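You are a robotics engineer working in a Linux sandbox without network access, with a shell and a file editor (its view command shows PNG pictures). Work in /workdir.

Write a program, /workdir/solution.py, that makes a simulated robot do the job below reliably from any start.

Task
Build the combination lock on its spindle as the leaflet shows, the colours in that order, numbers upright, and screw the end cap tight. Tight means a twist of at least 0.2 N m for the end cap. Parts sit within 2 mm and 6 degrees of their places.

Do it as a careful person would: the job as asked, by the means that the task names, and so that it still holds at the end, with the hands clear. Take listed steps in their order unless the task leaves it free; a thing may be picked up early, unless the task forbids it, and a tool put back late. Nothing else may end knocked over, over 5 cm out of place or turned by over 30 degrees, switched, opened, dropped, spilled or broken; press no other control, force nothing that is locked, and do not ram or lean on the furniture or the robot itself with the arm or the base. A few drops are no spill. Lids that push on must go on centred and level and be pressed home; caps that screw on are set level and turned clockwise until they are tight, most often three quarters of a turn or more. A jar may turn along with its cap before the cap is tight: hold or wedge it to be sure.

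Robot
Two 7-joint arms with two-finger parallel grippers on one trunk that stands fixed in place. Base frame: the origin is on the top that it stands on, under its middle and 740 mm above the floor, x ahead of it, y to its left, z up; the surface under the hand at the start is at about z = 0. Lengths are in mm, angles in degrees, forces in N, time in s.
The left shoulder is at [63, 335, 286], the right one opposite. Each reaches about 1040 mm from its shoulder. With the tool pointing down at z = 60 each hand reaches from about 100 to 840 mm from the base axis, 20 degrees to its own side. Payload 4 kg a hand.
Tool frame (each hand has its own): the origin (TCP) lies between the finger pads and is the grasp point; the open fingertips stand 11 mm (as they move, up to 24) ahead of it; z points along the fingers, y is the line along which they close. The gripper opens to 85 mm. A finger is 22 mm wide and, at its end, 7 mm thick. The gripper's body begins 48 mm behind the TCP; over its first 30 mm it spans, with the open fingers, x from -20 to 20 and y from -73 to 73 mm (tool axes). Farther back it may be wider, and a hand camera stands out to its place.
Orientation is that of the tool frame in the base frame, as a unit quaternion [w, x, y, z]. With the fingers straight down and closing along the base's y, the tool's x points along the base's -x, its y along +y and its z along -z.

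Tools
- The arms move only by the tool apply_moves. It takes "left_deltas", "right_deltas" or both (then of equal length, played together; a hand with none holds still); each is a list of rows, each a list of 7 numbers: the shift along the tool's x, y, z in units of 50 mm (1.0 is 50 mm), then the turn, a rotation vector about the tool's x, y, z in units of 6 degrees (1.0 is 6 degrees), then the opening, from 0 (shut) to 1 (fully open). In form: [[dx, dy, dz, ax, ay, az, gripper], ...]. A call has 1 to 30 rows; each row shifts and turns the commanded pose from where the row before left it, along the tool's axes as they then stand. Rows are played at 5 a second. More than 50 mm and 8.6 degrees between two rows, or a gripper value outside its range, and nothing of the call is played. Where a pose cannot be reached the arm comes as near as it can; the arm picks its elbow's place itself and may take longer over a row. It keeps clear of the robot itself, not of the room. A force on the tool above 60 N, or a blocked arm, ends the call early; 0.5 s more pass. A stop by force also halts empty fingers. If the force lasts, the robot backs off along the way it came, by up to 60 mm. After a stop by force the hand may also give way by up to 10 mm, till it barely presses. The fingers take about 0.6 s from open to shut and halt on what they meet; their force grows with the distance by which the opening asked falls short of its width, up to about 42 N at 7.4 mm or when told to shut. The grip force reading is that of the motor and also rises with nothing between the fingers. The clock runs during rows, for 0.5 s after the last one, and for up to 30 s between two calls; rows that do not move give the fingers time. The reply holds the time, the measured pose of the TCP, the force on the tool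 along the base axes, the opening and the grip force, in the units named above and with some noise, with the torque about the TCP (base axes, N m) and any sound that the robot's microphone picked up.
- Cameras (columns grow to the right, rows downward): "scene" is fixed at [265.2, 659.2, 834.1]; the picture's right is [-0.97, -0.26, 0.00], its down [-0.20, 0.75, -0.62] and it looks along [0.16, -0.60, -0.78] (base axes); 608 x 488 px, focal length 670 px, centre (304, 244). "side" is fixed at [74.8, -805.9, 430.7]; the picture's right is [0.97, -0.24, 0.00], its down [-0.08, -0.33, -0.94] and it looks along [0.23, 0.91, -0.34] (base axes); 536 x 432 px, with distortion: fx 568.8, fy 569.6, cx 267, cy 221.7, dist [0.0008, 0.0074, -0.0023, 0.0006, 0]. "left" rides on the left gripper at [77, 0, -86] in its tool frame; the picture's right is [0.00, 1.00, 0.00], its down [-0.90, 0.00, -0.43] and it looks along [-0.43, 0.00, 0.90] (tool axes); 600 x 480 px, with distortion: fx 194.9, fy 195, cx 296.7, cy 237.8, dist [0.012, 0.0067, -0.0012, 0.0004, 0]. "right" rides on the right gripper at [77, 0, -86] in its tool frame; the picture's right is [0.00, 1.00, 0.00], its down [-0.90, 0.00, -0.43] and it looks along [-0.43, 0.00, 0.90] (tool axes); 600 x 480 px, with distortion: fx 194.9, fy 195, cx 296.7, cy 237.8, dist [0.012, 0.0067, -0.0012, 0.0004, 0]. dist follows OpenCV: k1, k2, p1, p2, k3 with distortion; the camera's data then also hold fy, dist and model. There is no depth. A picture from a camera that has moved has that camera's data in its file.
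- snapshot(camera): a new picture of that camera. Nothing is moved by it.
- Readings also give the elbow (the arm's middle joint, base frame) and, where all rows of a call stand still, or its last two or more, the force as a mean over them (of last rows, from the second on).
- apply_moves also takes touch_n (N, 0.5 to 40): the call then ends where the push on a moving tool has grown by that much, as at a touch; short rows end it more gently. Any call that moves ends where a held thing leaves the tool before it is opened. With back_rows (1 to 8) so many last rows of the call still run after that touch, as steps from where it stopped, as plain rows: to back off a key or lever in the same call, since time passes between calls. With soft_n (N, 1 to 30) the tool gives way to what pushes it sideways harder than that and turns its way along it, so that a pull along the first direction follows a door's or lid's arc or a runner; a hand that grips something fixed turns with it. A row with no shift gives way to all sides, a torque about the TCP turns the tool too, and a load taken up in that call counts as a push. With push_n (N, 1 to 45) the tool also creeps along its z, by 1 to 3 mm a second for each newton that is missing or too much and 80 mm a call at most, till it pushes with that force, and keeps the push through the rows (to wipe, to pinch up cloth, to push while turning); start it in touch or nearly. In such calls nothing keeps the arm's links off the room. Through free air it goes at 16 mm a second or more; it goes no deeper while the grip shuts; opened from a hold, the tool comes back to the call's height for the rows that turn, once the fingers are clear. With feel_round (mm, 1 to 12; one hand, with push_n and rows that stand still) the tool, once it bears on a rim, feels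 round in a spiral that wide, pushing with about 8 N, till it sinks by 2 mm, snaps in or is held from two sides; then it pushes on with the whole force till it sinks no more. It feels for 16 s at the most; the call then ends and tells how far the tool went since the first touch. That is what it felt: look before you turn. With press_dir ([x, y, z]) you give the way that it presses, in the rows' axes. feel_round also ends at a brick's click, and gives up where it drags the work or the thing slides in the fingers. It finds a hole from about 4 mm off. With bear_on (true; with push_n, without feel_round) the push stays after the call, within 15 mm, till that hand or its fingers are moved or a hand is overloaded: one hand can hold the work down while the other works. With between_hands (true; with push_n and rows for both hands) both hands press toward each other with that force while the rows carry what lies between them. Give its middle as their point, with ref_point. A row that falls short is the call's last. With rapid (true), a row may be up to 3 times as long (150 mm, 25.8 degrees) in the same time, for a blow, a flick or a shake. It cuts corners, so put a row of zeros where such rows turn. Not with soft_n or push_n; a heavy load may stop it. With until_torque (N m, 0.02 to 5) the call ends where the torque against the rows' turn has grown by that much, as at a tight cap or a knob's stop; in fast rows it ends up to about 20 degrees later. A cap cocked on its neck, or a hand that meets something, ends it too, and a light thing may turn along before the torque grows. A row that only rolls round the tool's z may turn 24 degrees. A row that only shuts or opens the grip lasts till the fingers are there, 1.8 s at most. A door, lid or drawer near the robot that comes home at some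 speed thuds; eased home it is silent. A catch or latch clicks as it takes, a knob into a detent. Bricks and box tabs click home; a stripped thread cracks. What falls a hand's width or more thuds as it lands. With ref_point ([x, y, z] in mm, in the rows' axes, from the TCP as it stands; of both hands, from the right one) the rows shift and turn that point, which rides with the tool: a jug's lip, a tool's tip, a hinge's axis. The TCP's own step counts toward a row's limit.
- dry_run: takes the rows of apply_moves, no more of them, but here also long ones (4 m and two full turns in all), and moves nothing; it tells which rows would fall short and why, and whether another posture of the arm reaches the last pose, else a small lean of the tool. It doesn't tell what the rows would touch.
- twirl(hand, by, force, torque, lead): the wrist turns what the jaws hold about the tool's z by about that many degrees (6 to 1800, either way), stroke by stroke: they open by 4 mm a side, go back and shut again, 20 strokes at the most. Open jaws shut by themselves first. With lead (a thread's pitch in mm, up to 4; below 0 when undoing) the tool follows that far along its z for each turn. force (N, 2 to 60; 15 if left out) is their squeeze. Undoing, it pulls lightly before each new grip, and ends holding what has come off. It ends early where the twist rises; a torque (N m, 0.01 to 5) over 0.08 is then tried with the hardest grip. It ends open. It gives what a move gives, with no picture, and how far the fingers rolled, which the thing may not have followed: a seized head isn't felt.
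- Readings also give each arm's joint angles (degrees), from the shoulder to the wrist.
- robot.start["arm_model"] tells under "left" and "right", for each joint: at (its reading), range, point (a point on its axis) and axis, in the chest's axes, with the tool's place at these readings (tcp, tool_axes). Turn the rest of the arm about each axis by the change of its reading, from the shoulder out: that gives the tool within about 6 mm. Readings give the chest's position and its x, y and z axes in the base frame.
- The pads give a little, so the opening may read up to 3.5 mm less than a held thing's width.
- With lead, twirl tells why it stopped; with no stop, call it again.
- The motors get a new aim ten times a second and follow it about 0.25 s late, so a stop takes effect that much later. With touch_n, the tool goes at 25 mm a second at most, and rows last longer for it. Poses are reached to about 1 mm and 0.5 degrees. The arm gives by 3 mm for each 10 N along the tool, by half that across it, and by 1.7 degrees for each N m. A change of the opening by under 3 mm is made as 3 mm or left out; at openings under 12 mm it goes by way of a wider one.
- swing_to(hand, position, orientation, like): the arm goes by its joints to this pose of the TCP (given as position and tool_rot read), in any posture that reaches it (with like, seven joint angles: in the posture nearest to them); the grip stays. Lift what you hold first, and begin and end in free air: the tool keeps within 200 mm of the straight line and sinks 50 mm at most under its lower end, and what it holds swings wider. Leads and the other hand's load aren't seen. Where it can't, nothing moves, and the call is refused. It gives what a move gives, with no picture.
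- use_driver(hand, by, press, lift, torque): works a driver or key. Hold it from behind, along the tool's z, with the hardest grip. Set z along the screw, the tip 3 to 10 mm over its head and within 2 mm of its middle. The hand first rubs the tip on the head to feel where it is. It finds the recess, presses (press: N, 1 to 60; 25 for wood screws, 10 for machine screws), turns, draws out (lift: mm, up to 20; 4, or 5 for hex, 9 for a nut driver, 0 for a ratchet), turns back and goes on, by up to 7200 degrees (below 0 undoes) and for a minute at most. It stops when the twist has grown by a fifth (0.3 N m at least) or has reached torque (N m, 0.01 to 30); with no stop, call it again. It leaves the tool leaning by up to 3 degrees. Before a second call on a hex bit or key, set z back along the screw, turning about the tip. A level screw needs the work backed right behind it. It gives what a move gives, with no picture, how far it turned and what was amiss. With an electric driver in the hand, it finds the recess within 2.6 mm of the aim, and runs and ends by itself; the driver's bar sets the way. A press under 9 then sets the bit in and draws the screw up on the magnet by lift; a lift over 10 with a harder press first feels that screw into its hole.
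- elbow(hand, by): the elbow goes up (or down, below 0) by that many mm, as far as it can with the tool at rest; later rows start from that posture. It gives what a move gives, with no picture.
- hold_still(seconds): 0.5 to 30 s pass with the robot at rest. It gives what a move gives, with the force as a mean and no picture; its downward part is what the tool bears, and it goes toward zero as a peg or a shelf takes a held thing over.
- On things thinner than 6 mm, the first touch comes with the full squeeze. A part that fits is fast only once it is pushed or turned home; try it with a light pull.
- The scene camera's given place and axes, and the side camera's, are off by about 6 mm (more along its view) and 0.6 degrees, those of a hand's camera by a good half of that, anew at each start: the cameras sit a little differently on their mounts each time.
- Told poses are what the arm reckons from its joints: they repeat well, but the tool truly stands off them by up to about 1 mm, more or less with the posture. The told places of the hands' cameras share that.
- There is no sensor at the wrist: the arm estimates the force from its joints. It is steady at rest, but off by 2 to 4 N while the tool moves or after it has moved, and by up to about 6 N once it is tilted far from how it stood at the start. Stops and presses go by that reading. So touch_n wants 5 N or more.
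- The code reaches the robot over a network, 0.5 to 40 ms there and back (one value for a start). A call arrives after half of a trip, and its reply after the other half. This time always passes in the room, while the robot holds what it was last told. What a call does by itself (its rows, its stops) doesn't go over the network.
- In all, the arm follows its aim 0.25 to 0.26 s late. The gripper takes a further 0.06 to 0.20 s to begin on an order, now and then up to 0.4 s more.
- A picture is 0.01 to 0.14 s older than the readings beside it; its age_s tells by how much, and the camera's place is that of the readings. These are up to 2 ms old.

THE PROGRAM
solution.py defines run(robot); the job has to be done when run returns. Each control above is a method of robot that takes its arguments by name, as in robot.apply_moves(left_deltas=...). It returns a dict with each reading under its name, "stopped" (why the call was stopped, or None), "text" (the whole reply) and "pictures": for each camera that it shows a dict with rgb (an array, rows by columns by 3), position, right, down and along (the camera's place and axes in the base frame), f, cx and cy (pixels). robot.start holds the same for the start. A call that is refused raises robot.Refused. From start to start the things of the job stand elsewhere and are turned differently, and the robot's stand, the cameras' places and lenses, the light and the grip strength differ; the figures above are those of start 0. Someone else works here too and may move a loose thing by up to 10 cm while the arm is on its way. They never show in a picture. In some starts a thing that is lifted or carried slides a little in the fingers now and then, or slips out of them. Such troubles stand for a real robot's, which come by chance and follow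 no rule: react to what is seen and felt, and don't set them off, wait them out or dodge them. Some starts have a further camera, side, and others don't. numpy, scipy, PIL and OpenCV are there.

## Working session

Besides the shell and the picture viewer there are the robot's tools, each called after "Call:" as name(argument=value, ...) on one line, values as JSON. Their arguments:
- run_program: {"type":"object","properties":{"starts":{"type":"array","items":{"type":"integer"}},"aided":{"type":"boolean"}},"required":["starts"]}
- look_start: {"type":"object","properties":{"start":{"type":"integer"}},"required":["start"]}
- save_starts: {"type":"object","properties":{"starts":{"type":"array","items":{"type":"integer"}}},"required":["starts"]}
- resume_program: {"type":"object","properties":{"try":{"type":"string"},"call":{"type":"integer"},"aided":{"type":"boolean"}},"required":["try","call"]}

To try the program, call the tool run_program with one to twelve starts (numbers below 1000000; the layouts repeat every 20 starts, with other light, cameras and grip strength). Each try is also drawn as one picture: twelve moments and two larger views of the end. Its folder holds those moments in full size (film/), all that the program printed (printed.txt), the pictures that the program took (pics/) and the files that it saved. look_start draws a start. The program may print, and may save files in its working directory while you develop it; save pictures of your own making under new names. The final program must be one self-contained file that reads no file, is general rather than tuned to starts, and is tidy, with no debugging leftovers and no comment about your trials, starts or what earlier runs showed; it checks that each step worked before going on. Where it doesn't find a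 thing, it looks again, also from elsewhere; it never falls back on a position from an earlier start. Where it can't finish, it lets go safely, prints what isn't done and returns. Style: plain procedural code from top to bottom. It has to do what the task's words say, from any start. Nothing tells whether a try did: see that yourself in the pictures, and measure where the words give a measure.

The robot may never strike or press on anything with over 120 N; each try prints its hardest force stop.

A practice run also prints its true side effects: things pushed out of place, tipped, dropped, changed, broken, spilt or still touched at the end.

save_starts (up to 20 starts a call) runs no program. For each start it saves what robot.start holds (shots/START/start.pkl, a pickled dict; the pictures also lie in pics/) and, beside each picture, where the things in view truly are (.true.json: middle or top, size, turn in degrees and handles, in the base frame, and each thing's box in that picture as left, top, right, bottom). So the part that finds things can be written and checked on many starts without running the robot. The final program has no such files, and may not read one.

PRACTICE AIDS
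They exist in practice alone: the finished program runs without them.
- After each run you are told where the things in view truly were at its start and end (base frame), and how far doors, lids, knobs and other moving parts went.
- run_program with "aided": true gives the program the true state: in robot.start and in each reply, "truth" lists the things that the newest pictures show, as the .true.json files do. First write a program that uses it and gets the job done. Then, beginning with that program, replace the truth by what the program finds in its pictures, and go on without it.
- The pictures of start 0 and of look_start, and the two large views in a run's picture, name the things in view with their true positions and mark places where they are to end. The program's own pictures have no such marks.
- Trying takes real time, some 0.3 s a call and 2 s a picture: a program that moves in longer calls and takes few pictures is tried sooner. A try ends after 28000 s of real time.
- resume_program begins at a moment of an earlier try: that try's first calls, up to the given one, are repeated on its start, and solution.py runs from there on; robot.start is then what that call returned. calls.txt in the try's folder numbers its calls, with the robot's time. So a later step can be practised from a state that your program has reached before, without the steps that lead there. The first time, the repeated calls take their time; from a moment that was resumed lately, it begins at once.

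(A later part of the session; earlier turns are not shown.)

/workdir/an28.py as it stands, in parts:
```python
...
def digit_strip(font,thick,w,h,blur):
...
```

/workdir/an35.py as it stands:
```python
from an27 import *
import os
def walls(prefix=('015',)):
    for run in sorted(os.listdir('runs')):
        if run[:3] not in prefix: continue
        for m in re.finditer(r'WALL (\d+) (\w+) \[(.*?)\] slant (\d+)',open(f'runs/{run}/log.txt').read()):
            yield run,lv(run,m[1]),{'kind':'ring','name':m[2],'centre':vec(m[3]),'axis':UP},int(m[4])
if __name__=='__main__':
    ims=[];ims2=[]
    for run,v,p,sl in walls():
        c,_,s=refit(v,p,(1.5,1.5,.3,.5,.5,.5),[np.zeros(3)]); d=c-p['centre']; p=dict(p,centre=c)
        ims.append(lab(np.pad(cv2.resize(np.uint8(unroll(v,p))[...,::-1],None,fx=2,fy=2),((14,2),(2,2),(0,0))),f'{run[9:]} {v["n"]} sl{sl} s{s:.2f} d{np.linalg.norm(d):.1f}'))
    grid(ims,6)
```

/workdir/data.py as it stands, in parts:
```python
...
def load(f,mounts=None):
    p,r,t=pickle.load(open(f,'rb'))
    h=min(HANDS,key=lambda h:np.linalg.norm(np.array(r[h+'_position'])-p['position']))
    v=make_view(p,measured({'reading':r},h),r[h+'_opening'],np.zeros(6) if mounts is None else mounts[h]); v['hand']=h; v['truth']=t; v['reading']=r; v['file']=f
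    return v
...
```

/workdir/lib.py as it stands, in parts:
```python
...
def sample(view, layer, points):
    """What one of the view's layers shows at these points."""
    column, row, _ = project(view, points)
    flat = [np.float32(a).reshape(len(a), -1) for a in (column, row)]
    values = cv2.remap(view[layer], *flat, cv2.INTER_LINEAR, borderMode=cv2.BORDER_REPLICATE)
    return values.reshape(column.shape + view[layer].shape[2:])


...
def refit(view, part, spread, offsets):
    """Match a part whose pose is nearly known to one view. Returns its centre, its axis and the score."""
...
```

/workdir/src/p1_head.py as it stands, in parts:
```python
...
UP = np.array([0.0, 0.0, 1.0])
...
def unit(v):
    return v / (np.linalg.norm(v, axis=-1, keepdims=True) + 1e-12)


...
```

Call:
run_program(starts=[3,12,13,14,15,16], aided=true)

```text
start 3: the program ran to its end; ended at 215 s after 171 calls; force stops 0; side effects: none; picture: runs/016_start3/film.png
truly, at the start (base frame, mm): code hub middle [174.0, 186.0, 15.0], turned 75.0 degrees; blue number ring middle [175.0, 0.0, 15.0], turned -53.0 degrees; spacer ring middle [345.0, 209.0, 19.0], turned -90.0 degrees; code hub middle [285.0, -22.0, 15.0], turned 18.0 degrees; yellow number ring middle [310.0, -306.0, 15.0], turned -14.0 degrees; spacer ring middle [345.0, 141.0, 19.0], turned -90.0 degrees; code hub middle [169.0, 87.0, 15.0], turned 173.0 degrees; red number ring middle [380.0, -277.0, 15.0], turned 12.0 degrees; spacer ring middle [345.0, 73.0, 19.0], turned -90.0 degrees; code hub middle [240.0, 176.0, 15.0], turned -179.0 degrees; green number ring middle [149.0, -293.0, 11.0], turned -121.0 degrees; spacer ring middle [345.0, 5.0, 19.0], turned -90.0 degrees; code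 hub middle [231.0, 251.0, 15.0], turned 87.0 degrees; orange number ring middle [205.0, -218.0, 15.0], turned -90.0 degrees; reset collar middle [377.0, -51.0, 15.0], turned -16.0 degrees; end cap middle [326.0, -231.0, 19.0], turned 90.0 degrees
truly, at the end (base frame, mm): code hub middle [174.0, 186.0, 15.0], turned 75.0 degrees; blue number ring middle [175.0, 0.0, 15.0], turned -53.0 degrees; spacer ring middle [345.0, 209.0, 19.0], turned -90.0 degrees; code hub middle [285.0, -22.0, 15.0], turned 18.0 degrees; yellow number ring middle [310.0, -306.0, 15.0], turned -14.0 degrees; spacer ring middle [345.0, 141.0, 19.0], turned -90.0 degrees; code hub middle [169.0, 87.0, 15.0], turned 173.0 degrees; red number ring middle [380.0, -277.0, 15.0], turned 12.0 degrees; spacer ring middle [345.0, 73.0, 19.0], turned -90.0 degrees; code hub middle [240.0, 176.0, 15.0], turned -179.0 degrees; green number ring middle [149.0, -293.0, 11.0], turned -121.0 degrees; spacer ring middle [345.0, 5.0, 19.0], turned -90.0 degrees; code hub middle [231.0, 251.0, 15.0], turned 87.0 degrees; orange number ring middle [205.0, -218.0, 15.0], turned -90.0 degrees; reset collar middle [377.0, -51.0, 15.0], turned -16.0 degrees; end cap middle [326.0, -231.0, 19.0], turned 90.0 degrees

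start 12: the program ran to its end; ended at 187 s after 156 calls; force stops 0; side effects: none; picture: runs/016_start12/film.png
truly, at the start (base frame, mm): code hub middle [121.0, 120.0, 6.0], turned -95.0 degrees; blue number ring middle [410.0, -207.0, 15.0], turned 27.0 degrees; spacer ring middle [395.0, 259.0, 19.0], turned -90.0 degrees; code hub middle [231.0, -10.0, 15.0], turned 34.0 degrees; yellow number ring middle [299.0, -236.0, 15.0], turned -113.0 degrees; spacer ring middle [395.0, 191.0, 19.0], turned -90.0 degrees; code hub middle [217.0, 180.0, 15.0], turned 176.0 degrees; red number ring middle [230.0, 55.0, 15.0], turned -178.0 degrees; spacer ring middle [395.0, 123.0, 19.0], turned -90.0 degrees; code hub middle [243.0, 271.0, 15.0], turned -109.0 degrees; green number ring middle [312.0, 185.0, 15.0], turned -16.0 degrees; spacer ring middle [395.0, 55.0, 19.0], turned -90.0 degrees; code hub middle [274.0, 322.0, 15.0], turned 167.0 degrees; orange number ring middle [201.0, -141.0, 12.0], turned 83.0 degrees; reset collar middle [455.0, 110.0, 15.0], turned -83.0 degrees; end cap middle [342.0, -127.0, 19.0], turned -79.0 degrees
truly, at the end (base frame, mm): code hub middle [121.0, 120.0, 6.0], turned -95.0 degrees; blue number ring middle [410.0, -207.0, 15.0], turned 27.0 degrees; spacer ring middle [395.0, 259.0, 19.0], turned -90.0 degrees; code hub middle [231.0, -10.0, 15.0], turned 34.0 degrees; yellow number ring middle [299.0, -236.0, 15.0], turned -113.0 degrees; spacer ring middle [395.0, 191.0, 19.0], turned -90.0 degrees; code hub middle [217.0, 180.0, 15.0], turned 176.0 degrees; red number ring middle [230.0, 55.0, 15.0], turned -178.0 degrees; spacer ring middle [395.0, 123.0, 19.0], turned -90.0 degrees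; code hub middle [243.0, 271.0, 15.0], turned -109.0 degrees; green number ring middle [312.0, 185.0, 15.0], turned -16.0 degrees; spacer ring middle [395.0, 55.0, 19.0], turned -90.0 degrees; code hub middle [274.0, 322.0, 15.0], turned 167.0 degrees; orange number ring middle [201.0, -141.0, 12.0], turned 83.0 degrees; reset collar middle [455.0, 110.0, 15.0], turned -83.0 degrees; end cap middle [342.0, -127.0, 19.0], turned -79.0 degrees

start 13: the program ran to its end; ended at 178 s after 149 calls; force stops 0; side effects: none; picture: runs/016_start13/film.png
truly, at the start (base frame, mm): code hub middle [331.0, -174.0, 15.0], turned 72.0 degrees; blue number ring middle [363.0, -316.0, 15.0], turned -65.0 degrees; spacer ring middle [395.0, 160.0, 19.0], turned -90.0 degrees; code hub middle [221.0, 246.0, 6.0], turned -149.0 degrees; yellow number ring middle [234.0, -375.0, 15.0], turned -176.0 degrees; spacer ring middle [395.0, 92.0, 19.0], turned -90.0 degrees; code hub middle [428.0, 222.0, 15.0], turned 60.0 degrees; red number ring middle [200.0, -117.0, 12.0], turned 89.0 degrees; spacer ring middle [395.0, 24.0, 19.0], turned -90.0 degrees; code hub middle [304.0, -23.0, 15.0], turned 92.0 degrees; green number ring middle [311.0, -237.0, 15.0], turned 88.0 degrees; spacer ring middle [395.0, -44.0, 19.0], turned -90.0 degrees; code hub middle [319.0, 241.0, 6.0], turned -120.0 degrees; orange number ring middle [216.0, -232.0, 15.0], turned -178.0 degrees; reset collar middle [447.0, -294.0, 15.0], turned 57.0 degrees; end cap middle [372.0, -255.0, 19.0], turned 38.0 degrees
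truly, at the end (base frame, mm): code hub middle [331.0, -174.0, 15.0], turned 72.0 degrees; blue number ring middle [363.0, -316.0, 15.0], turned -65.0 degrees; spacer ring middle [395.0, 160.0, 19.0], turned -90.0 degrees; code hub middle [221.0, 246.0, 6.0], turned -149.0 degrees; yellow number ring middle [234.0, -375.0, 15.0], turned -176.0 degrees; spacer ring middle [395.0, 92.0, 19.0], turned -90.0 degrees; code hub middle [428.0, 222.0, 15.0], turned 60.0 degrees; red number ring middle [200.0, -117.0, 12.0], turned 89.0 degrees; spacer ring middle [395.0, 24.0, 19.0], turned -90.0 degrees; code hub middle [304.0, -23.0, 15.0], turned 92.0 degrees; green number ring middle [311.0, -237.0, 15.0], turned 88.0 degrees; spacer ring middle [395.0, -44.0, 19.0], turned -90.0 degrees; code hub middle [319.0, 241.0, 6.0], turned -120.0 degrees; orange number ring middle [216.0, -232.0, 15.0], turned -178.0 degrees; reset collar middle [447.0, -294.0, 15.0], turned 57.0 degrees; end cap middle [372.0, -255.0, 19.0], turned 38.0 degrees

start 14: the program ran to its end; ended at 192 s after 169 calls; force stops 0; side effects: none; picture: runs/016_start14/film.png
truly, at the start (base frame, mm): code hub middle [236.0, 28.0, 15.0], turned -77.0 degrees; blue number ring middle [391.0, -366.0, 15.0], turned 124.0 degrees; spacer ring middle [395.0, 110.0, 19.0], turned -90.0 degrees; code hub middle [217.0, 83.0, 15.0], turned 113.0 degrees; yellow number ring middle [198.0, -263.0, 11.0], turned 168.0 degrees; spacer ring middle [395.0, 42.0, 19.0], turned -90.0 degrees; code hub middle [195.0, 159.0, 6.0], turned 34.0 degrees; red number ring middle [225.0, -175.0, 15.0], turned -113.0 degrees; spacer ring middle [395.0, -26.0, 19.0], turned -90.0 degrees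; code hub middle [195.0, -107.0, 6.0], turned -85.0 degrees; green number ring middle [283.0, -390.0, 15.0], turned -165.0 degrees; spacer ring middle [395.0, -94.0, 19.0], turned -90.0 degrees; code hub middle [320.0, 197.0, 6.0], turned -16.0 degrees; orange number ring middle [367.0, -430.0, 15.0], turned -66.0 degrees; reset collar middle [465.0, -112.0, 14.0], turned -14.0 degrees; end cap middle [423.0, -224.0, 19.0], turned -73.0 degrees
truly, at the end (base frame, mm): code hub middle [236.0, 28.0, 15.0], turned -77.0 degrees; blue number ring middle [391.0, -366.0, 15.0], turned 124.0 degrees; spacer ring middle [395.0, 110.0, 19.0], turned -90.0 degrees; code hub middle [217.0, 83.0, 15.0], turned 113.0 degrees; yellow number ring middle [198.0, -263.0, 11.0], turned 168.0 degrees; spacer ring middle [395.0, 42.0, 19.0], turned -90.0 degrees; code hub middle [195.0, 159.0, 6.0], turned 34.0 degrees; red number ring middle [225.0, -175.0, 15.0], turned -113.0 degrees; spacer ring middle [395.0, -26.0, 19.0], turned -90.0 degrees; code hub middle [195.0, -107.0, 6.0], turned -85.0 degrees; green number ring middle [283.0, -390.0, 15.0], turned -165.0 degrees; spacer ring middle [395.0, -94.0, 19.0], turned -90.0 degrees; code hub middle [320.0, 197.0, 6.0], turned -16.0 degrees; orange number ring middle [367.0, -430.0, 15.0], turned -66.0 degrees; reset collar middle [465.0, -112.0, 14.0], turned -14.0 degrees; end cap middle [423.0, -224.0, 19.0], turned -73.0 degrees

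start 15: the program ran to its end; ended at 140 s after 118 calls; force stops 0; side effects: none; picture: runs/016_start15/film.png
truly, at the start (base frame, mm): code hub middle [221.0, -272.0, 15.0], turned -163.0 degrees; blue number ring middle [269.0, -260.0, 15.0], turned 101.0 degrees; spacer ring middle [395.0, 209.0, 19.0], turned -90.0 degrees; code hub middle [222.0, 74.0, 15.0], turned -83.0 degrees; yellow number ring middle [402.0, -310.0, 15.0], turned -111.0 degrees; spacer ring middle [395.0, 141.0, 19.0], turned -90.0 degrees; code hub middle [308.0, 212.0, 15.0], turned -52.0 degrees; red number ring middle [205.0, -72.0, 13.0], turned -67.0 degrees; spacer ring middle [395.0, 73.0, 19.0], turned -90.0 degrees; code hub middle [309.0, 39.0, 15.0], turned 2.0 degrees; green number ring middle [333.0, -284.0, 15.0], turned -83.0 degrees; spacer ring middle [395.0, 5.0, 19.0], turned -90.0 degrees; code hub middle [231.0, 198.0, 15.0], turned -47.0 degrees; orange number ring middle [201.0, -213.0, 12.0], turned -91.0 degrees; reset collar middle [426.0, -72.0, 15.0], turned -70.0 degrees; end cap middle [438.0, -230.0, 19.0], turned 105.0 degrees
truly, at the end (base frame, mm): code hub middle [221.0, -272.0, 15.0], turned -163.0 degrees; blue number ring middle [269.0, -260.0, 15.0], turned 101.0 degrees; spacer ring middle [395.0, 209.0, 19.0], turned -90.0 degrees; code hub middle [222.0, 74.0, 15.0], turned -83.0 degrees; yellow number ring middle [392.0, -239.0, 15.0], turned -116.0 degrees; spacer ring middle [395.0, 141.0, 19.0], turned -90.0 degrees; code hub middle [308.0, 212.0, 15.0], turned -52.0 degrees; red number ring middle [205.0, -72.0, 13.0], turned -67.0 degrees; spacer ring middle [395.0, 73.0, 19.0], turned -90.0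 degrees; code hub middle [309.0, 39.0, 15.0], turned 2.0 degrees; green number ring middle [333.0, -284.0, 15.0], turned -83.0 degrees; spacer ring middle [395.0, 5.0, 19.0], turned -90.0 degrees; code hub middle [231.0, 198.0, 15.0], turned -47.0 degrees; orange number ring middle [201.0, -213.0, 12.0], turned -91.0 degrees; reset collar middle [426.0, -72.0, 15.0], turned -70.0 degrees; end cap middle [438.0, -230.0, 19.0], turned 105.0 degrees

start 16: the program ran to its end; ended at 155 s after 126 calls; force stops 0; side effects: none; picture: runs/016_start16/film.png
truly, at the start (base frame, mm): code hub middle [239.0, -199.0, 15.0], turned -164.0 degrees; blue number ring middle [327.0, -317.0, 15.0], turned -90.0 degrees; spacer ring middle [395.0, 110.0, 19.0], turned -90.0 degrees; code hub middle [302.0, -37.0, 15.0], turned -16.0 degrees; yellow number ring middle [372.0, -401.0, 15.0], turned -121.0 degrees; spacer ring middle [395.0, 42.0, 19.0], turned -90.0 degrees; code hub middle [450.0, 98.0, 15.0], turned 152.0 degrees; red number ring middle [255.0, -245.0, 15.0], turned -90.0 degrees; spacer ring middle [395.0, -26.0, 19.0], turned -90.0 degrees; code hub middle [211.0, 66.0, 15.0], turned 161.0 degrees; green number ring middle [202.0, -121.0, 12.0], turned -177.0 degrees; spacer ring middle [395.0, -94.0, 19.0], turned -90.0 degrees; code hub middle [217.0, 142.0, 15.0], turned 137.0 degrees; orange number ring middle [205.0, -380.0, 13.0], turned -6.0 degrees; reset collar middle [445.0, -165.0, 15.0], turned 142.0 degrees; end cap middle [342.0, -119.0, 19.0], turned 49.0 degrees
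truly, at the end (base frame, mm): code hub middle [239.0, -199.0, 15.0], turned -164.0 degrees; blue number ring middle [327.0, -317.0, 15.0], turned -90.0 degrees; spacer ring middle [395.0, 110.0, 19.0], turned -90.0 degrees; code hub middle [302.0, -37.0, 15.0], turned -16.0 degrees; yellow number ring middle [372.0, -401.0, 15.0], turned -121.0 degrees; spacer ring middle [395.0, 42.0, 19.0], turned -90.0 degrees; code hub middle [450.0, 98.0, 15.0], turned 152.0 degrees; red number ring middle [255.0, -245.0, 15.0], turned -90.0 degrees; spacer ring middle [395.0, -26.0, 19.0], turned -90.0 degrees; code hub middle [211.0, 66.0, 15.0], turned 161.0 degrees; green number ring middle [202.0, -121.0, 12.0], turned -177.0 degrees; spacer ring middle [395.0, -94.0, 19.0], turned -90.0 degrees; code hub middle [217.0, 142.0, 15.0], turned 137.0 degrees; orange number ring middle [205.0, -380.0, 13.0], turned -6.0 degrees; reset collar middle [445.0, -165.0, 15.0], turned 142.0 degrees; end cap middle [342.0, -119.0, 19.0], turned 49.0 degrees
```

```bash
cd /workdir && grep -E '!!|dry|= False' runs/016*/log.txt | cut -c6-190 | head -40; sed -i "s/prefix=('015',)/prefix=('016',)/" an35.py; python3 an35.py
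```

```text
016_start12/log.txt:  10.2 !! call 1 swing_to left:  | [429.9 560.4 349.9] F [-0.7, -0.4, -0.4] open 85.2 
016_start13/log.txt:   5.9 !! call 1 swing_to left:  | [430.1 559.9 349.4] F [0.8, -0.5, 0.4] open 85.1 
016_start15/log.txt:  94.1 examine  right <yellow [ 401.9 -308.9   14.9] tilt 0 s 0.81> ([ 403.17 -313.58   38.23], h105/l33) = False
016_start16/log.txt:   6.2 !! call 1 swing_to right:  | [ 430.2 -560.6  350.3] F [-0.6, 0.7, -1.1] open 85.3 
016_start3/log.txt:  10.3 !! call 1 swing_to left:  | [430.5 559.9 350.1] F [0.2, -0.6, 0.1] open 85.1 
```

View /workdir/v/a.png

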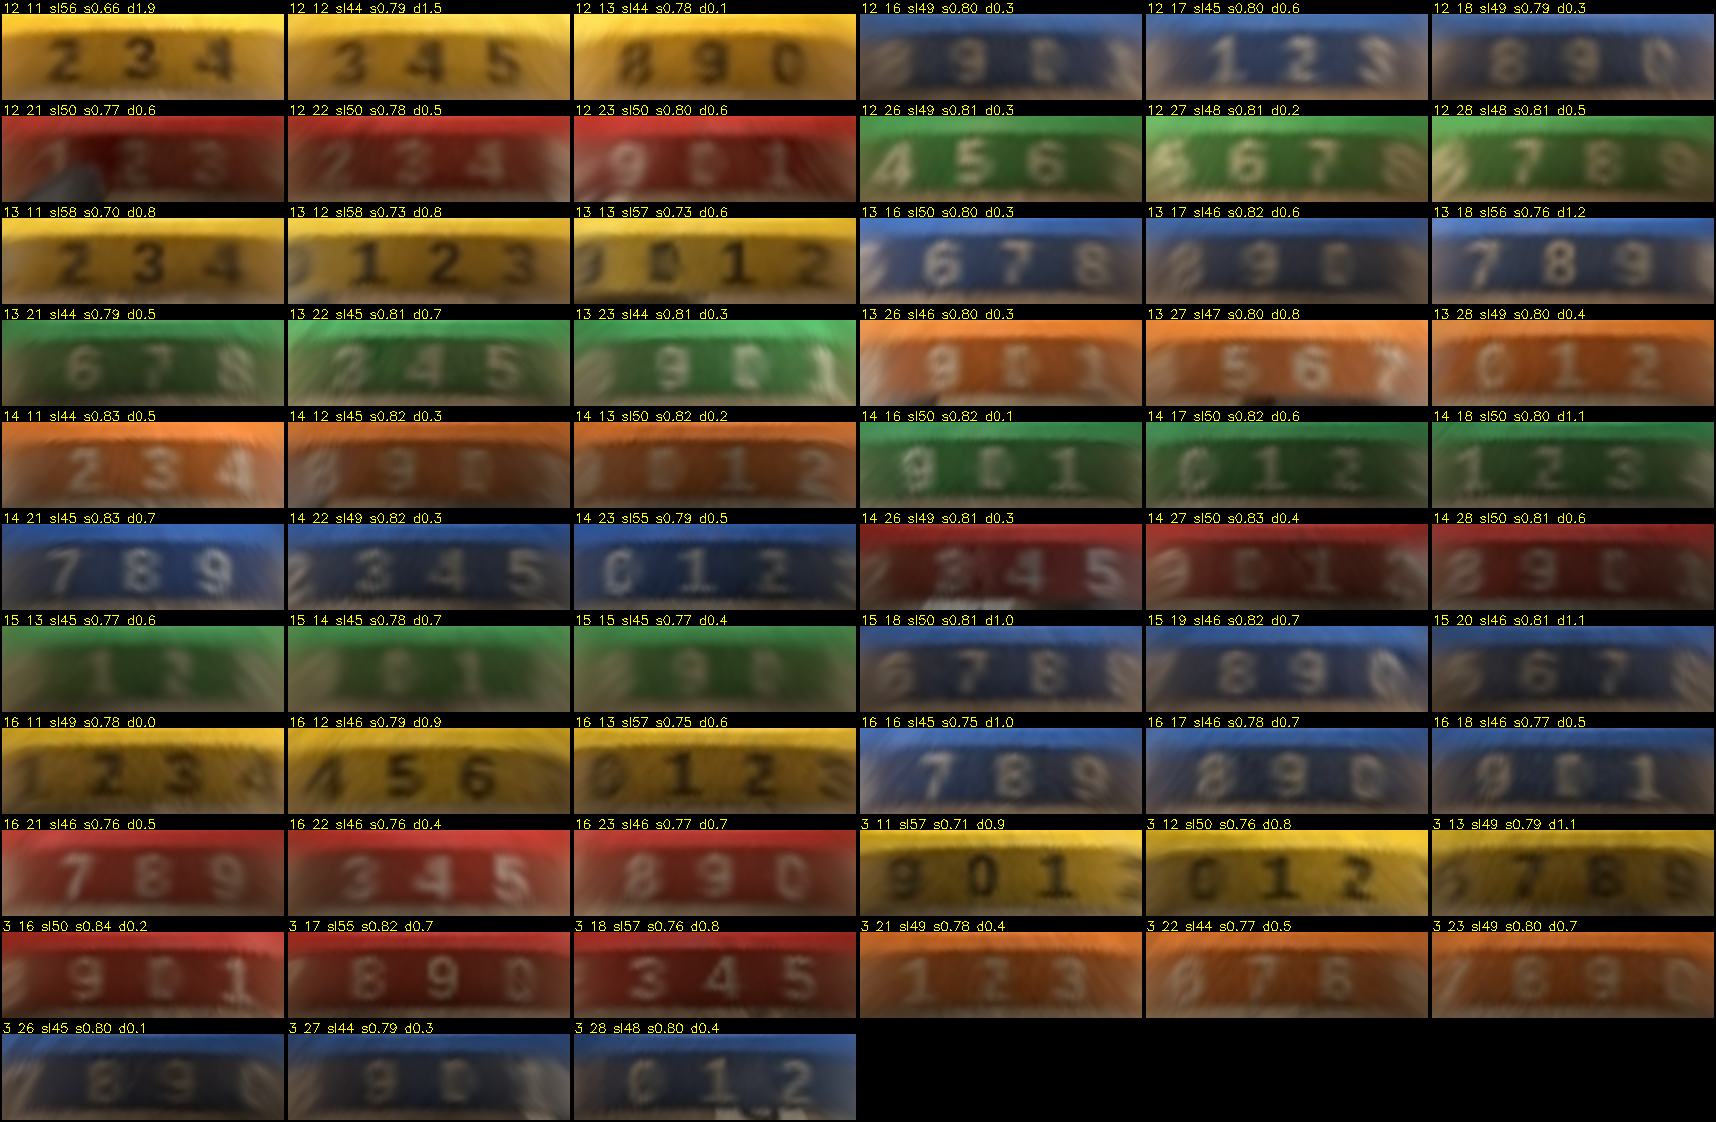

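```bash
cd /workdir && cat > an36.py <<'E'
from an35 import *
from an28 import digit_strip
def wall_ink(v,p,span=54,step=1.5,hs=np.arange(5.25,-5.3,-.5),layer='tones'):
    toward=unit((v['position']-p['centre'])*[1,1,0]); a=np.radians(np.arange(-span,span+.1,step))[None,:,None]
    pts=p['centre']+18.5*(np.cos(a)*toward+np.sin(a)*np.cross(UP,toward))+hs[:,None,None]*UP
    x=sample(v,layer,pts)[...,0]
    if layer=='tones': x=np.log(x+12)
    return np.float32(x*(-1 if p['name']=='yellow' else 1))
if __name__=='__main__':
    D=[]
    for run,v,p,sl in walls(('015','016')):
        c,_,s=refit(v,p,(1.5,1.5,.3,.5,.5,.5),[np.zeros(3)])
        if sl>40 and s>.35: D.append((run,v['n'],p['name'],wall_ink(v,dict(p,centre=c)),wall_ink(v,dict(p,centre=c),layer='shades')))
    pickle.dump(D,open('walls.pkl','wb')); print(len(D))
E
python3 an36.py; cat > an37.py <<'E'
import pickle,cv2,numpy as np
from an28 import digit_strip
np.set_printoptions(precision=2,suppress=True,linewidth=200)
D=pickle.load(open('walls.pkl','rb'))
def prep(x): return x-cv2.blur(x,(24,1),borderType=cv2.BORDER_REFLECT)
def best(ink,s):
    H=s.shape[0]; r=[cv2.matchTemplate(s,np.ascontiguousarray(ink[t:t+H]),cv2.TM_CCOEFF_NORMED)[0,:240] for t in range(len(ink)-H+1)]
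    t,x=np.unravel_index(np.argmax(r),np.shape(r)); return np.max(r),t,x
def margins(s,sel,col=3):
    return np.array([[best(k,s)[0] for k in (prep(d[col]),prep(d[col])[::-1,::-1])] for d in sel])
def report(tag,s,col=3):
    for pre in ('015','016'):
        r=margins(s,[d for d in D if d[0].startswith(pre)],col); m=r[:,0]-r[:,1]; print(tag,pre,'up %.2f (min %.2f) margin %.3f'%(r[:,0].mean(),r[:,0].min(),m.mean()),np.sort(m)[:8])
if __name__=='__main__':
    s=prep(digit_strip(0,11,12,14,1.0))[1:-1]; report('hershey',s)
    for it in range(4):
        acc=np.zeros((16,240)); w=np.zeros(240)+1e-6; ts=[]
        for d in D:
            ink=prep(d[3]); sc,t,x=best(ink,s); k=ink[t:t+16]; k=k/k.std(); cols=(x+np.arange(k.shape[1]))%240; wt=np.hanning(k.shape[1]+20)[10:-10]*(3 if d[0][2]=='5' else 1)
            acc[:,cols]+=k*wt; w[cols]+=wt; ts.append(t)
        T=np.float32(acc/w); s=np.hstack([T,T[:,:96]]); report('data%d'%it,s)
    print(np.bincount(ts)); report('shades',s,4)
    pickle.dump(T,open('T.pkl','wb'))
    cv2.imwrite('v/a.png',cv2.resize(np.uint8(np.clip(T*60+80,0,255)),None,fx=6,fy=6,interpolation=cv2.INTER_NEAREST))
E
python3 an37.py
```

```text
111
hershey 015 up 0.81 (min 0.66) margin 0.067 [-0.02 -0.02 -0.01  0.02  0.02  0.02  0.02  0.02]
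hershey 016 up 0.81 (min 0.71) margin 0.044 [-0.03 -0.03 -0.03 -0.02 -0.01  0.    0.    0.  ]
data0 015 up 0.86 (min 0.70) margin 0.090 [0.04 0.04 0.04 0.04 0.05 0.05 0.05 0.06]
data0 016 up 0.88 (min 0.76) margin 0.075 [0.01 0.02 0.02 0.02 0.03 0.03 0.04 0.04]
data1 015 up 0.87 (min 0.72) margin 0.097 [0.05 0.05 0.05 0.05 0.06 0.06 0.06 0.06]
data1 016 up 0.88 (min 0.76) margin 0.076 [-0.02 -0.01  0.01  0.02  0.03  0.04  0.04  0.05]
data2 015 up 0.87 (min 0.73) margin 0.098 [0.04 0.05 0.05 0.05 0.05 0.06 0.06 0.06]
data2 016 up 0.88 (min 0.77) margin 0.076 [-0.02 -0.01  0.01  0.02  0.03  0.04  0.04  0.04]
data3 015 up 0.87 (min 0.73) margin 0.098 [0.04 0.04 0.05 0.05 0.05 0.06 0.06 0.06]
data3 016 up 0.88 (min 0.77) margin 0.076 [-0.03 -0.01  0.02  0.02  0.03  0.04  0.04  0.04]
[ 0  0  0 33 72  6]
shades 015 up 0.86 (min 0.65) margin 0.098 [0.03 0.05 0.05 0.05 0.05 0.06 0.06 0.06]
shades 016 up 0.87 (min 0.72) margin 0.076 [-0.04 -0.01  0.02  0.02  0.03  0.04  0.04  0.04]
```

View /workdir/v/a.png

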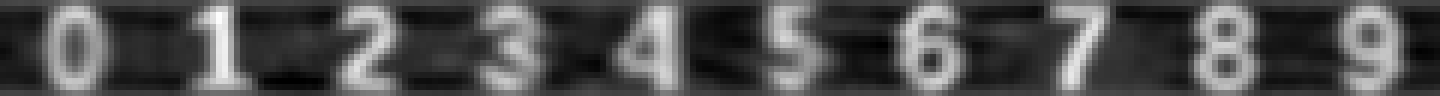

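```bash
cd /workdir && sed -i 's/hs=np.arange(5.25,-5.3,-.5)/hs=np.arange(5.25,-6.3,-.5)/' an36.py && python3 an36.py && cat > an38.py <<'E'
from an37 import *
import an37
ART=["..####..   ...##...   ..####..   ..####..   ....###.   .######.   ..####..   .#######   ..####..   ..####..",
     ".##..##.   .####...   .##..##.   .##..##.   ...####.   .##.....   .##..##.   ......##   .##..##.   .##..##.",
     ]
from PIL import Image
def rowsum(T): 
    for r in T: print(''.join(' .+#'[int(np.clip(x,0,3))] for x in r))
# data template with margins
s=prep(digit_strip(0,11,12,14,1.0))
for it in range(4):
    acc=np.zeros((18,240)); w=np.zeros(240)+1e-6; ts=[]
    for d in D:
        ink=prep(d[3]); sc,t,x=best(ink,s); k=ink[t:t+18]; k=k/k.std(); cols=(x+np.arange(k.shape[1]))%240; wt=np.hanning(k.shape[1]+2)[1:-1]**2*(4 if d[0][2]=='5' else 1)
        acc[:,cols]+=k*wt; w[cols]+=wt; ts.append(t)
    T=np.float32(acc/w); s=np.hstack([T,T[:,:96]])
print(np.bincount(ts)); report('data',s)
T=T-np.percentile(T,30,axis=1,keepdims=True)
T=T+0.8*(T-cv2.GaussianBlur(T,(0,0),1.2))
pickle.dump(T,open('T.pkl','wb'))
for i in (0,120):
    C=np.hstack([T[:,j:j+24]/np.percentile(T[:,j:j+24],96) for j in range(i,i+120,24)]); rowsum(C*3.6); print()
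E
python3 an38.py
```

```text
111
[ 0  0 28 72 11]
data 015 up 0.85 (min 0.73) margin 0.096 [0.04 0.06 0.06 0.06 0.06 0.06 0.06 0.06]
data 016 up 0.86 (min 0.76) margin 0.077 [0.01 0.02 0.02 0.02 0.03 0.04 0.04 0.05]
                                                                                                                        
          .....                      .                                              ..                       ..         
         .#####.                  .+##+                   ++###+.                .+####+                   .+##+..      
        .#######.               .+####+                  +######+.              .+######+.                .+####+.      
        +##+++##+               .+####+                 .+##++###.              +###++##+.                +#####+       
        +#+. .+#+.              ...+##.                 ..+. ..##.              .++. .++#.               .++####.       
        +#.   +++.                 .##.                       .##+               .   .+++.               ++++###.       
       .+#.   .++.                 .##+                      .+##.                  .++++.              .++..+##.       
       .+#.   .++.                 .##+                      +###.                 .###+.              .++.  +#+.       
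       .+#.   .++.                 .##+                    .+##+.                  .####.             .+#.   +##.       
        +#+   +++.                 .##+                   .+##+.                    .+##+.            .+#+...+##.       
        +#+.  +++.                 .##+                  .+##+.                      ..+++            ..+++++###.       
        +#+...++.                  .##+                  +##+.                  +++.  .++.             ..++++###+       
        +###+###.                ..+###..               .###+.....              +###+++++.              ....+###+.      
        .+#####+                .++####++.              .+###++#+.              .+#####++.                  .+##+.      
         .+++++.                ..+++++...               .+++++#+.               .++##+..                    ++++       
                                                               ..                   ..                        .         
                                                                                                                        

                                                                                                                        
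         ......                   ....                  .... ...                   ..                      ...          
        +#####+.                .+####+                .+##+++++.                +####+.                 +####+.        
       .+###+++.               .#######+               .+#######+               +#######.              .+######+.       
       .+##+.                  +##...+++                .....+##.              .###..+##+              .###++###+       
       .+##+.                 .##+                          .##+               +##+   +#+              .##+  .+#+       
        +###+..               +##+  ..                      +##.               .+#+  .+#+              .#+.   +#+.      
        +####++.              .+#+++++.                    .##+                 +##..+++.              .+#+  .+##.      
        .+##+++..             .+##+++++.                  .+##.                  +####+.               .+#+..+##+       
         .....++..            .+#+.  +#+.                 +##+                  .+#####+                .+######+       
             .+++..           .##.   +##.                .+##.                 .+#+. .+#+                .+#++##+       
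             .+++.            .+#.   .#+.                .##+                  +#+.   .#+.                 ...+##.      
        .++...++.              +#+   +#+.               .+##.                  +#+.   +#+.              ..   .+#+.      
       .+#####++.              .+#++###+                .###.                  +##+...##+.             .+#+++##+.       
        .#####+.                .+####+.                .###.                  .+#######.              .+######.        
        ..++++.                  .+++.                  .+#+.                   .+####+.                 ++##+.         
                                                                                                           ..           
                                                                                                                        
```

```bash
cd /workdir && cat > an39.py <<'E'
from an37 import *
DIGITS = """
..####..  ...##...  ..####..  ..####..  ....###.  .######.  ..####..  ########  ..####..  ..####..
.######.  .####...  .######.  .######.  ...####.  .##.....  .######.  ......##  .##..##.  .######.
##....##  .#.##...  ##...###  ##...##.  ..##.##.  .##.....  ##......  .....##.  ##....##  ##....##
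##....##  ...##...  .....###  .....##.  .##..##.  .#####..  ##......  ....##..  .##..##.  ##....##
##....##  ...##...  ....###.  ...###..  .#...##.  .######.  ######..  ....##..  ..####..  ##...###
##....##  ...##...  ...###..  ...####.  ##...##.  ......##  ###..##.  ...##...  .######.  .#######
##....##  ...##...  ..###...  ......##  ########  ......##  ##....##  ...##...  ##....##  ......##
##....##  ...##...  .###....  ##....##  ########  ##....##  ##....##  ..###...  ##....##  ......##
.######.  .######.  #######.  #######.  .....##.  #######.  .######.  ..##....  ###..###  .######.
..####..  .######.  ########  .#####..  .....##.  .#####..  ..####..  ..##....  .######.  ..####..
"""
def strip(w,h,blur):
    rows=DIGITS.split('\n')[1:-1]; art=np.float32([[c=='#' for c in r] for r in rows])
    cells=[cv2.copyMakeBorder(cv2.resize(art[:,10*i:10*i+8],(w,h),interpolation=cv2.INTER_AREA),(18-h)//2,18-h-(18-h)//2,(24-w)//2,24-w-(24-w)//2,cv2.BORDER_CONSTANT) for i in range(10)]
    return cv2.GaussianBlur(np.hstack(cells+cells[:4]),(0,0),blur)
def ev(s,f):
    s=f(s); out=[]
    for d in D:
        k=f(d[3]); out.append([best(x,s)[0] for x in (k,k[::-1,::-1])])
    return np.array(out)
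if __name__=='__main__':
  new=np.array([d[0][2]=='6' for d in D])
  for w,h in ((10,14),(10,15),(11,15),(10,16)):
    for blur in (.8,1.2):
      for nm,f in (('row',prep),('dog3',lambda x:prep(x-cv2.GaussianBlur(x,(0,0),3))),('dog2',lambda x:prep(cv2.GaussianBlur(x,(0,0),.8)-cv2.GaussianBlur(x,(0,0),2))),('h9',lambda x:x-cv2.blur(x,(11,1)))):
        r=ev(strip(w,h,blur),f); m=(r[:,0]-r[:,1])[new]; print(w,h,blur,nm,'up %.2f min %.2f'%(r[new,0].mean(),r[new,0].min()),'m %.3f z %.2f'%(m.mean(),m.mean()/m.std()),np.sort(m)[:7])
E
python3 an39.py
```

```text
10 14 0.8 row up 0.80 min 0.72 m 0.067 z 1.39 [-0.03 -0.   -0.   -0.   -0.    0.    0.01]
10 14 0.8 dog3 up 0.63 min 0.48 m 0.121 z 1.43 [-0.03 -0.02 -0.02  0.01  0.01  0.02  0.02]
10 14 0.8 dog2 up 0.63 min 0.47 m 0.131 z 1.47 [-0.03 -0.   -0.    0.01  0.01  0.01  0.02]
10 14 0.8 h9 up 0.62 min 0.50 m 0.106 z 1.16 [-0.05 -0.04 -0.03 -0.02 -0.01 -0.01 -0.  ]
10 14 1.2 row up 0.84 min 0.76 m 0.061 z 1.50 [-0.03  0.    0.    0.01  0.01  0.01  0.01]
10 14 1.2 dog3 up 0.68 min 0.53 m 0.124 z 1.49 [-0.03 -0.02 -0.01  0.01  0.01  0.02  0.02]
10 14 1.2 dog2 up 0.66 min 0.50 m 0.135 z 1.50 [-0.03 -0.    0.01  0.01  0.02  0.02  0.02]
10 14 1.2 h9 up 0.67 min 0.53 m 0.102 z 1.14 [-0.05 -0.05 -0.02 -0.01 -0.01 -0.01 -0.01]
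10 15 0.8 row up 0.79 min 0.70 m 0.063 z 1.32 [-0.03 -0.    0.    0.    0.    0.01  0.01]
10 15 0.8 dog3 up 0.62 min 0.49 m 0.112 z 1.25 [-0.03 -0.03 -0.02 -0.01 -0.01 -0.    0.  ]
10 15 0.8 dog2 up 0.61 min 0.47 m 0.120 z 1.25 [-0.04 -0.02 -0.02 -0.01 -0.   -0.    0.  ]
10 15 0.8 h9 up 0.62 min 0.48 m 0.101 z 1.12 [-0.06 -0.05 -0.04 -0.04 -0.02 -0.01 -0.01]
10 15 1.2 row up 0.83 min 0.74 m 0.058 z 1.41 [-0.03 -0.01 -0.   -0.    0.01  0.01  0.01]
10 15 1.2 dog3 up 0.66 min 0.52 m 0.115 z 1.30 [-0.04 -0.02 -0.02 -0.01  0.    0.    0.01]
10 15 1.2 dog2 up 0.64 min 0.50 m 0.124 z 1.27 [-0.03 -0.03 -0.03 -0.    0.    0.    0.01]
10 15 1.2 h9 up 0.65 min 0.51 m 0.097 z 1.10 [-0.05 -0.04 -0.04 -0.02 -0.02 -0.02 -0.01]
11 15 0.8 row up 0.78 min 0.69 m 0.066 z 1.15 [-0.03 -0.02 -0.02 -0.01 -0.   -0.    0.  ]
11 15 0.8 dog3 up 0.61 min 0.47 m 0.119 z 1.16 [-0.04 -0.02 -0.02 -0.01 -0.   -0.    0.  ]
11 15 0.8 dog2 up 0.60 min 0.45 m 0.129 z 1.17 [-0.05 -0.03 -0.03 -0.02 -0.01 -0.01 -0.  ]
11 15 0.8 h9 up 0.61 min 0.47 m 0.106 z 1.12 [-0.05 -0.05 -0.03 -0.03 -0.03 -0.03 -0.01]
11 15 1.2 row up 0.82 min 0.72 m 0.060 z 1.20 [-0.03 -0.01 -0.01 -0.01 -0.   -0.    0.  ]
11 15 1.2 dog3 up 0.64 min 0.50 m 0.119 z 1.18 [-0.05 -0.01 -0.01 -0.01 -0.    0.    0.01]
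11 15 1.2 dog2 up 0.63 min 0.48 m 0.131 z 1.18 [-0.06 -0.03 -0.02 -0.02 -0.01 -0.01  0.  ]
11 15 1.2 h9 up 0.64 min 0.50 m 0.100 z 1.06 [-0.07 -0.05 -0.03 -0.03 -0.03 -0.03 -0.02]
10 16 0.8 row up 0.77 min 0.67 m 0.060 z 1.36 [-0.02 -0.    0.    0.01  0.01  0.01  0.01]
10 16 0.8 dog3 up 0.58 min 0.44 m 0.109 z 1.25 [-0.06 -0.03 -0.03 -0.02 -0.01  0.    0.01]
10 16 0.8 dog2 up 0.57 min 0.43 m 0.118 z 1.26 [-0.06 -0.04 -0.04 -0.03 -0.01  0.    0.01]
10 16 0.8 h9 up 0.60 min 0.46 m 0.095 z 1.13 [-0.05 -0.05 -0.04 -0.03 -0.03 -0.01 -0.01]
10 16 1.2 row up 0.79 min 0.69 m 0.053 z 1.44 [-0.02 -0.    0.01  0.01  0.01  0.01  0.01]
10 16 1.2 dog3 up 0.61 min 0.46 m 0.107 z 1.30 [-0.05 -0.02 -0.02 -0.01 -0.01 -0.    0.01]
10 16 1.2 dog2 up 0.59 min 0.44 m 0.118 z 1.28 [-0.06 -0.03 -0.03 -0.03  0.    0.01  0.01]
10 16 1.2 h9 up 0.63 min 0.48 m 0.089 z 1.11 [-0.05 -0.05 -0.04 -0.04 -0.02 -0.   -0.  ]
```

```bash
cd /workdir && cat > an40.py <<'E'
from an39 import *
T=pickle.load(open('T.pkl','rb'))
new=np.array([d[0][2]=='6' for d in D])
F={'row':prep,'dog3':lambda x:prep(x-cv2.GaussianBlur(x,(0,0),3)),'dog2':lambda x:prep(cv2.GaussianBlur(x,(0,0),.8)-cv2.GaussianBlur(x,(0,0),2)),'dog1.5':lambda x:prep(cv2.GaussianBlur(x,(0,0),1.0)-cv2.GaussianBlur(x,(0,0),1.6))}
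def rep(tag,s):
    for nm,f in F.items():
        r=ev(s,f); m=(r[:,0]-r[:,1])[new]; print(tag,nm,'up %.2f min %.2f'%(r[new,0].mean(),r[new,0].min()),'m %.3f z %.2f'%(m.mean(),m.mean()/m.std()),np.sort(m)[:7],'sum3',np.sort(m.reshape(-1,3).sum(1))[:3])
rep('full',cv2.GaussianBlur(np.hstack([T,T[:,:96]]),(0,0),.7))
G=[T[1:17,j+6:j+18]/np.percentile(T[:,j:j+24],96) for j in range(0,240,24)]
for gw,gh,chars in ((8,11,' +#'),(9,12,' +#'),(9,12,' .+#'),(10,14,' .+#')):
    n=len(chars)-1
    Q=[np.clip(np.round(cv2.resize(g,(gw,gh),interpolation=cv2.INTER_AREA)*n*1.05),0,n) for g in G]
    cells=[np.pad(cv2.resize(np.float32(q),(12,16),interpolation=cv2.INTER_CUBIC),((1,1),(6,6))) for q in Q]
    rep(f'{gw}x{gh}/{n}',cv2.GaussianBlur(np.hstack(cells+cells[:4]),(0,0),.5))
    for r in range(gh): print('  '.join(''.join(chars[int(x)] for x in q[r]) for q in Q))
E
python3 an40.py
```

```text
full row up 0.85 min 0.74 m 0.080 z 2.56 [0.02 0.02 0.03 0.03 0.03 0.04 0.04] sum3 [0.11 0.15 0.15]
full dog3 up 0.71 min 0.56 m 0.161 z 2.81 [0.02 0.05 0.06 0.06 0.07 0.07 0.08] sum3 [0.26 0.34 0.37]
full dog2 up 0.70 min 0.53 m 0.172 z 2.69 [0.02 0.05 0.06 0.07 0.08 0.08 0.09] sum3 [0.31 0.34 0.41]
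full dog1.5 up 0.69 min 0.52 m 0.172 z 2.63 [0.02 0.05 0.06 0.06 0.08 0.08 0.09] sum3 [0.32 0.33 0.42]
8x11/2 row up 0.83 min 0.73 m 0.070 z 2.32 [-0.01 -0.    0.01  0.01  0.02  0.03  0.03] sum3 [0.09 0.1  0.13]
8x11/2 dog3 up 0.67 min 0.52 m 0.140 z 2.65 [-0.01  0.03  0.04  0.04  0.06  0.06  0.07] sum3 [0.19 0.32 0.33]
8x11/2 dog2 up 0.67 min 0.51 m 0.153 z 2.57 [-0.    0.03  0.04  0.05  0.06  0.07  0.08] sum3 [0.24 0.36 0.38]
8x11/2 dog1.5 up 0.66 min 0.49 m 0.152 z 2.47 [-0.    0.03  0.05  0.05  0.06  0.06  0.06] sum3 [0.25 0.36 0.36]
  ++++       +++       +++       +++        +++     +++++     ++++     ++++++     ++++      ++++  
 +####+     +###      +####+   +#####+     +###+   +###++    +####+   ++#####+   +####+    +####+ 
 +##+##+   +####     +##+##+   +##+##+    +####+   +##+     +##++++    ++++##+   ##++##+   ##++##+
 +#+ +#+    ++#+      +  +#+   +++ +#+    ++###+   +##++    +#+           ##+    ##  +#+   ##+ +#+
 +#+ +++     +##         +#+      +#++   ++++##+   +###++   +##+++       +##     +#++#+    +#+ +#+
 +#+ +++     +##        +##+     +##++  +++ +##+   +++++++  +#+++#+     +##+      ####+    +##+##+
 +#+ +++     +##       +##+       +##+  +#+++##+      ++++  +#+  #+     +##+     +#+++#+    +####+
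 +#+ +++     +##      +##+     +++ +#+  ++++###+    ++++++  +#+  #+     ##+     +#+  +#+     +++#+
 +####++    ++##+    +##++++   +##++++   +++###+   +####+    +#+##+    +##+     +##+++#+   +#++#++
  +###+    ++###++   ++####+   +####++      +##+   +###+     +###+     +##+      +####+    +####+ 
   +++                ++++++     +++         ++      ++        ++       ++        ++++      ++++  
9x12/2 row up 0.83 min 0.74 m 0.072 z 2.36 [-0.    0.01  0.01  0.02  0.02  0.03  0.03] sum3 [0.08 0.13 0.13]
9x12/2 dog3 up 0.67 min 0.53 m 0.139 z 2.70 [0.02 0.03 0.03 0.03 0.05 0.07 0.07] sum3 [0.19 0.32 0.33]
9x12/2 dog2 up 0.67 min 0.51 m 0.150 z 2.58 [0.02 0.03 0.04 0.06 0.06 0.07 0.07] sum3 [0.24 0.31 0.37]
9x12/2 dog1.5 up 0.66 min 0.50 m 0.149 z 2.49 [0.02 0.03 0.05 0.06 0.06 0.06 0.06] sum3 [0.25 0.3  0.36]
   ++++        +++        +++       ++++        ++++     +++++      ++++      +++++++      ++++       +++   
 ++####+     +###+      +####++    +####++     +####+   +####++    +#####    ++######    +#####+    ++####+ 
 +######+   ++###+      +#####+   +######+     +####+   +##+++    +##++##+    +++++##+   +##+###+   +######+
 +#+++##+    ++##+      +++++#+   ++++++#+    +####+    +##++     +##            +##+    ##+  ##+   +#+ +##+
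 +#+  +++     +##+          ##+      ++##+    +++##+    +####+    +##++++        +#+     +#+ +##    +#+  ##+
 +#+  +#+     +##+         +##+      +##++   +++ +#++   +####++   +##++#+       +##+      +####+    +#+++##+
 +#+  +++     +##+        +##+       +###+  +#+  +#++    +++++++  +##  +#+      ##+      +#####+     +#####+
 +#+  +++      ##+       +##+         +##+  +++++##++       ++++  +#+  +#+     +##+      ##+  ##+     +++##+
 +#+++#++      ##+      +##+      ++++ +++  ++++####+   ++++++++  +#+  +#+     +##      +##+  +#+    ++ +##+
 +#####+     ++###++   +###++++   +#####++   ++++###+   +####++    +#####+    +###       ###++##+   +#####+ 
  +####+    +++###++    +#####+    +####++       +##+   ++###+     ++###+     ++#+       +#####+    ++###++ 
    ++                   ++++++     ++++          ++      +++        ++        ++          ++++       +++   
9x12/3 row up 0.84 min 0.75 m 0.071 z 2.25 [0.   0.01 0.02 0.02 0.02 0.02 0.03] sum3 [0.1  0.13 0.14]
9x12/3 dog3 up 0.68 min 0.54 m 0.142 z 2.46 [0.01 0.03 0.04 0.04 0.05 0.05 0.06] sum3 [0.23 0.29 0.31]
9x12/3 dog2 up 0.68 min 0.52 m 0.154 z 2.33 [0.02 0.02 0.04 0.04 0.05 0.06 0.07] sum3 [0.27 0.29 0.32]
9x12/3 dog1.5 up 0.67 min 0.51 m 0.153 z 2.28 [0.01 0.03 0.03 0.05 0.06 0.07 0.07] sum3 [0.28 0.29 0.31]
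  ..++.       ....       .....      ..+.        ..+..   ..+++..     .+++.     .......      .+..      ..++.  
 .+####+     .+##+      .####+.   .+####+.     .###+.   +####+.    .####+.   .+#####+.   .+####+    .+####. 
 .###+#+.   .+###.     .+#####+   .######+    .+####.  .+##+...   .##+++#.   .....+##.   +##++##.   +##+##+.
 .#+..++.   ...+#.     .....+#+   .++..+#+    .++##+.   .##+.     +##  ..        .##.   .+#. .##.   +#. .##.
 +#. .++.     .+#.         .+#+     ...+++    ++++#+.   .###+.    +##.++.        +#+.    +#+..#+.   +#. .+#.
 +#.  +++     .+#+         .##+     .+##+.   .+..+#+.   .+##++.   .##++++.      .##.      +###+.    +#+..##.
.+#. .+++     .+#+       .+##+.     .+##+.  .++..+#+.    ....++.  +#+  +#+     .+#+      .+#+#++    .+#####.
 .#+..++.     .+#.      .+##.        ..+#+  .++.+##+.     ...+++  +#+  .#+     .##.     .+#. .+#.    .+++##.
 .#+..++.     .+#+      .##+      .++..+++  ..+++##+.   ..+.+++.  .++  +#+     +#+.     .##.  +#.    ....##.
 .#####+.   ..+###+.   .+##+++.   .###++++   ....###.  ..####+.    +#####.    .###.     .+#+++##.   +#####+.
 .+###+.    .++++++.   .++####+   .+####+.      .+#+.   .+###.     .+##+.     .+#+.      .+####+    .+###+. 
   ....      .....      .......     .....        ...     ....        ...       ...        .....       ....  
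10x14/3 row up 0.84 min 0.73 m 0.076 z 2.46 [0.01 0.02 0.02 0.02 0.03 0.03 0.04] sum3 [0.1  0.13 0.14]
10x14/3 dog3 up 0.68 min 0.54 m 0.148 z 2.63 [0.02 0.03 0.04 0.04 0.06 0.07 0.08] sum3 [0.23 0.33 0.34]
10x14/3 dog2 up 0.68 min 0.52 m 0.159 z 2.50 [0.01 0.03 0.04 0.05 0.07 0.08 0.08] sum3 [0.27 0.33 0.37]
10x14/3 dog1.5 up 0.67 min 0.51 m 0.158 z 2.45 [0.01 0.03 0.05 0.06 0.07 0.07 0.07] sum3 [0.28 0.32 0.37]
   ..+..        ....        ....       .....         ....     .++++.       .++.      ........      ....        ....   
 .+####+.     .++##.      .+####+.    .+####..     .+###+.   .#####+.    .+####+    .+######+.    +####+.    .+####+. 
 .+#####+.   .+####.      .######.   .+######.     .#####.   +###+...    +##+##+.   .+++++##+.   .######+.   .######+.
 .##+.+#+.   .+++##.     ..++++##+   .+#+++##+    .+####+.   .##+..     .##+ .++.    .....##+   .+##..+##.   +##+.+##.
 .#+. .++.    ..+##.      ... .+#+   ......+#+    .+++##+.   .###+..    +##. ..         .+##.    +#+  .##.   +#+. .##.
 .#+. .++.      .##.          .##+      ..+++.    ++.+##+.   .+###+.    +##++++.        .##+     .+#..+#+    +#+. .##.
 +#+. .+++      .##.         .+##.      .###+.   .++..##+.   .+###++.   .##+++++.      .+#+.      +####+.    .#++.+##.
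 +#+. .+++      .##.        .+##+.      .###+.  .++. .##+.    ....+++.  +##. .+#+      +##.      .+####+.    .+######.
 .++. .++.      .##.       .+##.         .+##+  .+++.+##+.     ...++++  +#+   +#+     .+##.      +#+..+#+.    .+++###.
 .++...++.      .##.      .+##.      .... .+++  .+++++##+.   .....+++.  .++.  +#+     .##+      .##+  .+#.     ...+##.
 .+#+++#+.     .+##+.    .+##+..     .+#++.+++  ..++++##+.   .+##+++..  .+++.+##.    .+##.      .+#+. .##.   .++.++#+.
 .+#####.    ..+###++.   .+###+++.   .+#####+.   ....+###.   .+####+.    .+####+.    .+##.       +##++##+.   .#####+. 
  .+###+.    ..++++++.    .++++#++    .+###+..       .+#+.   ..++++.     ..+#++.     .+##.       .+####+.    .+###+.. 
     ..                    .......     .....          ...      ....        ...        ...          ....        ....   
```

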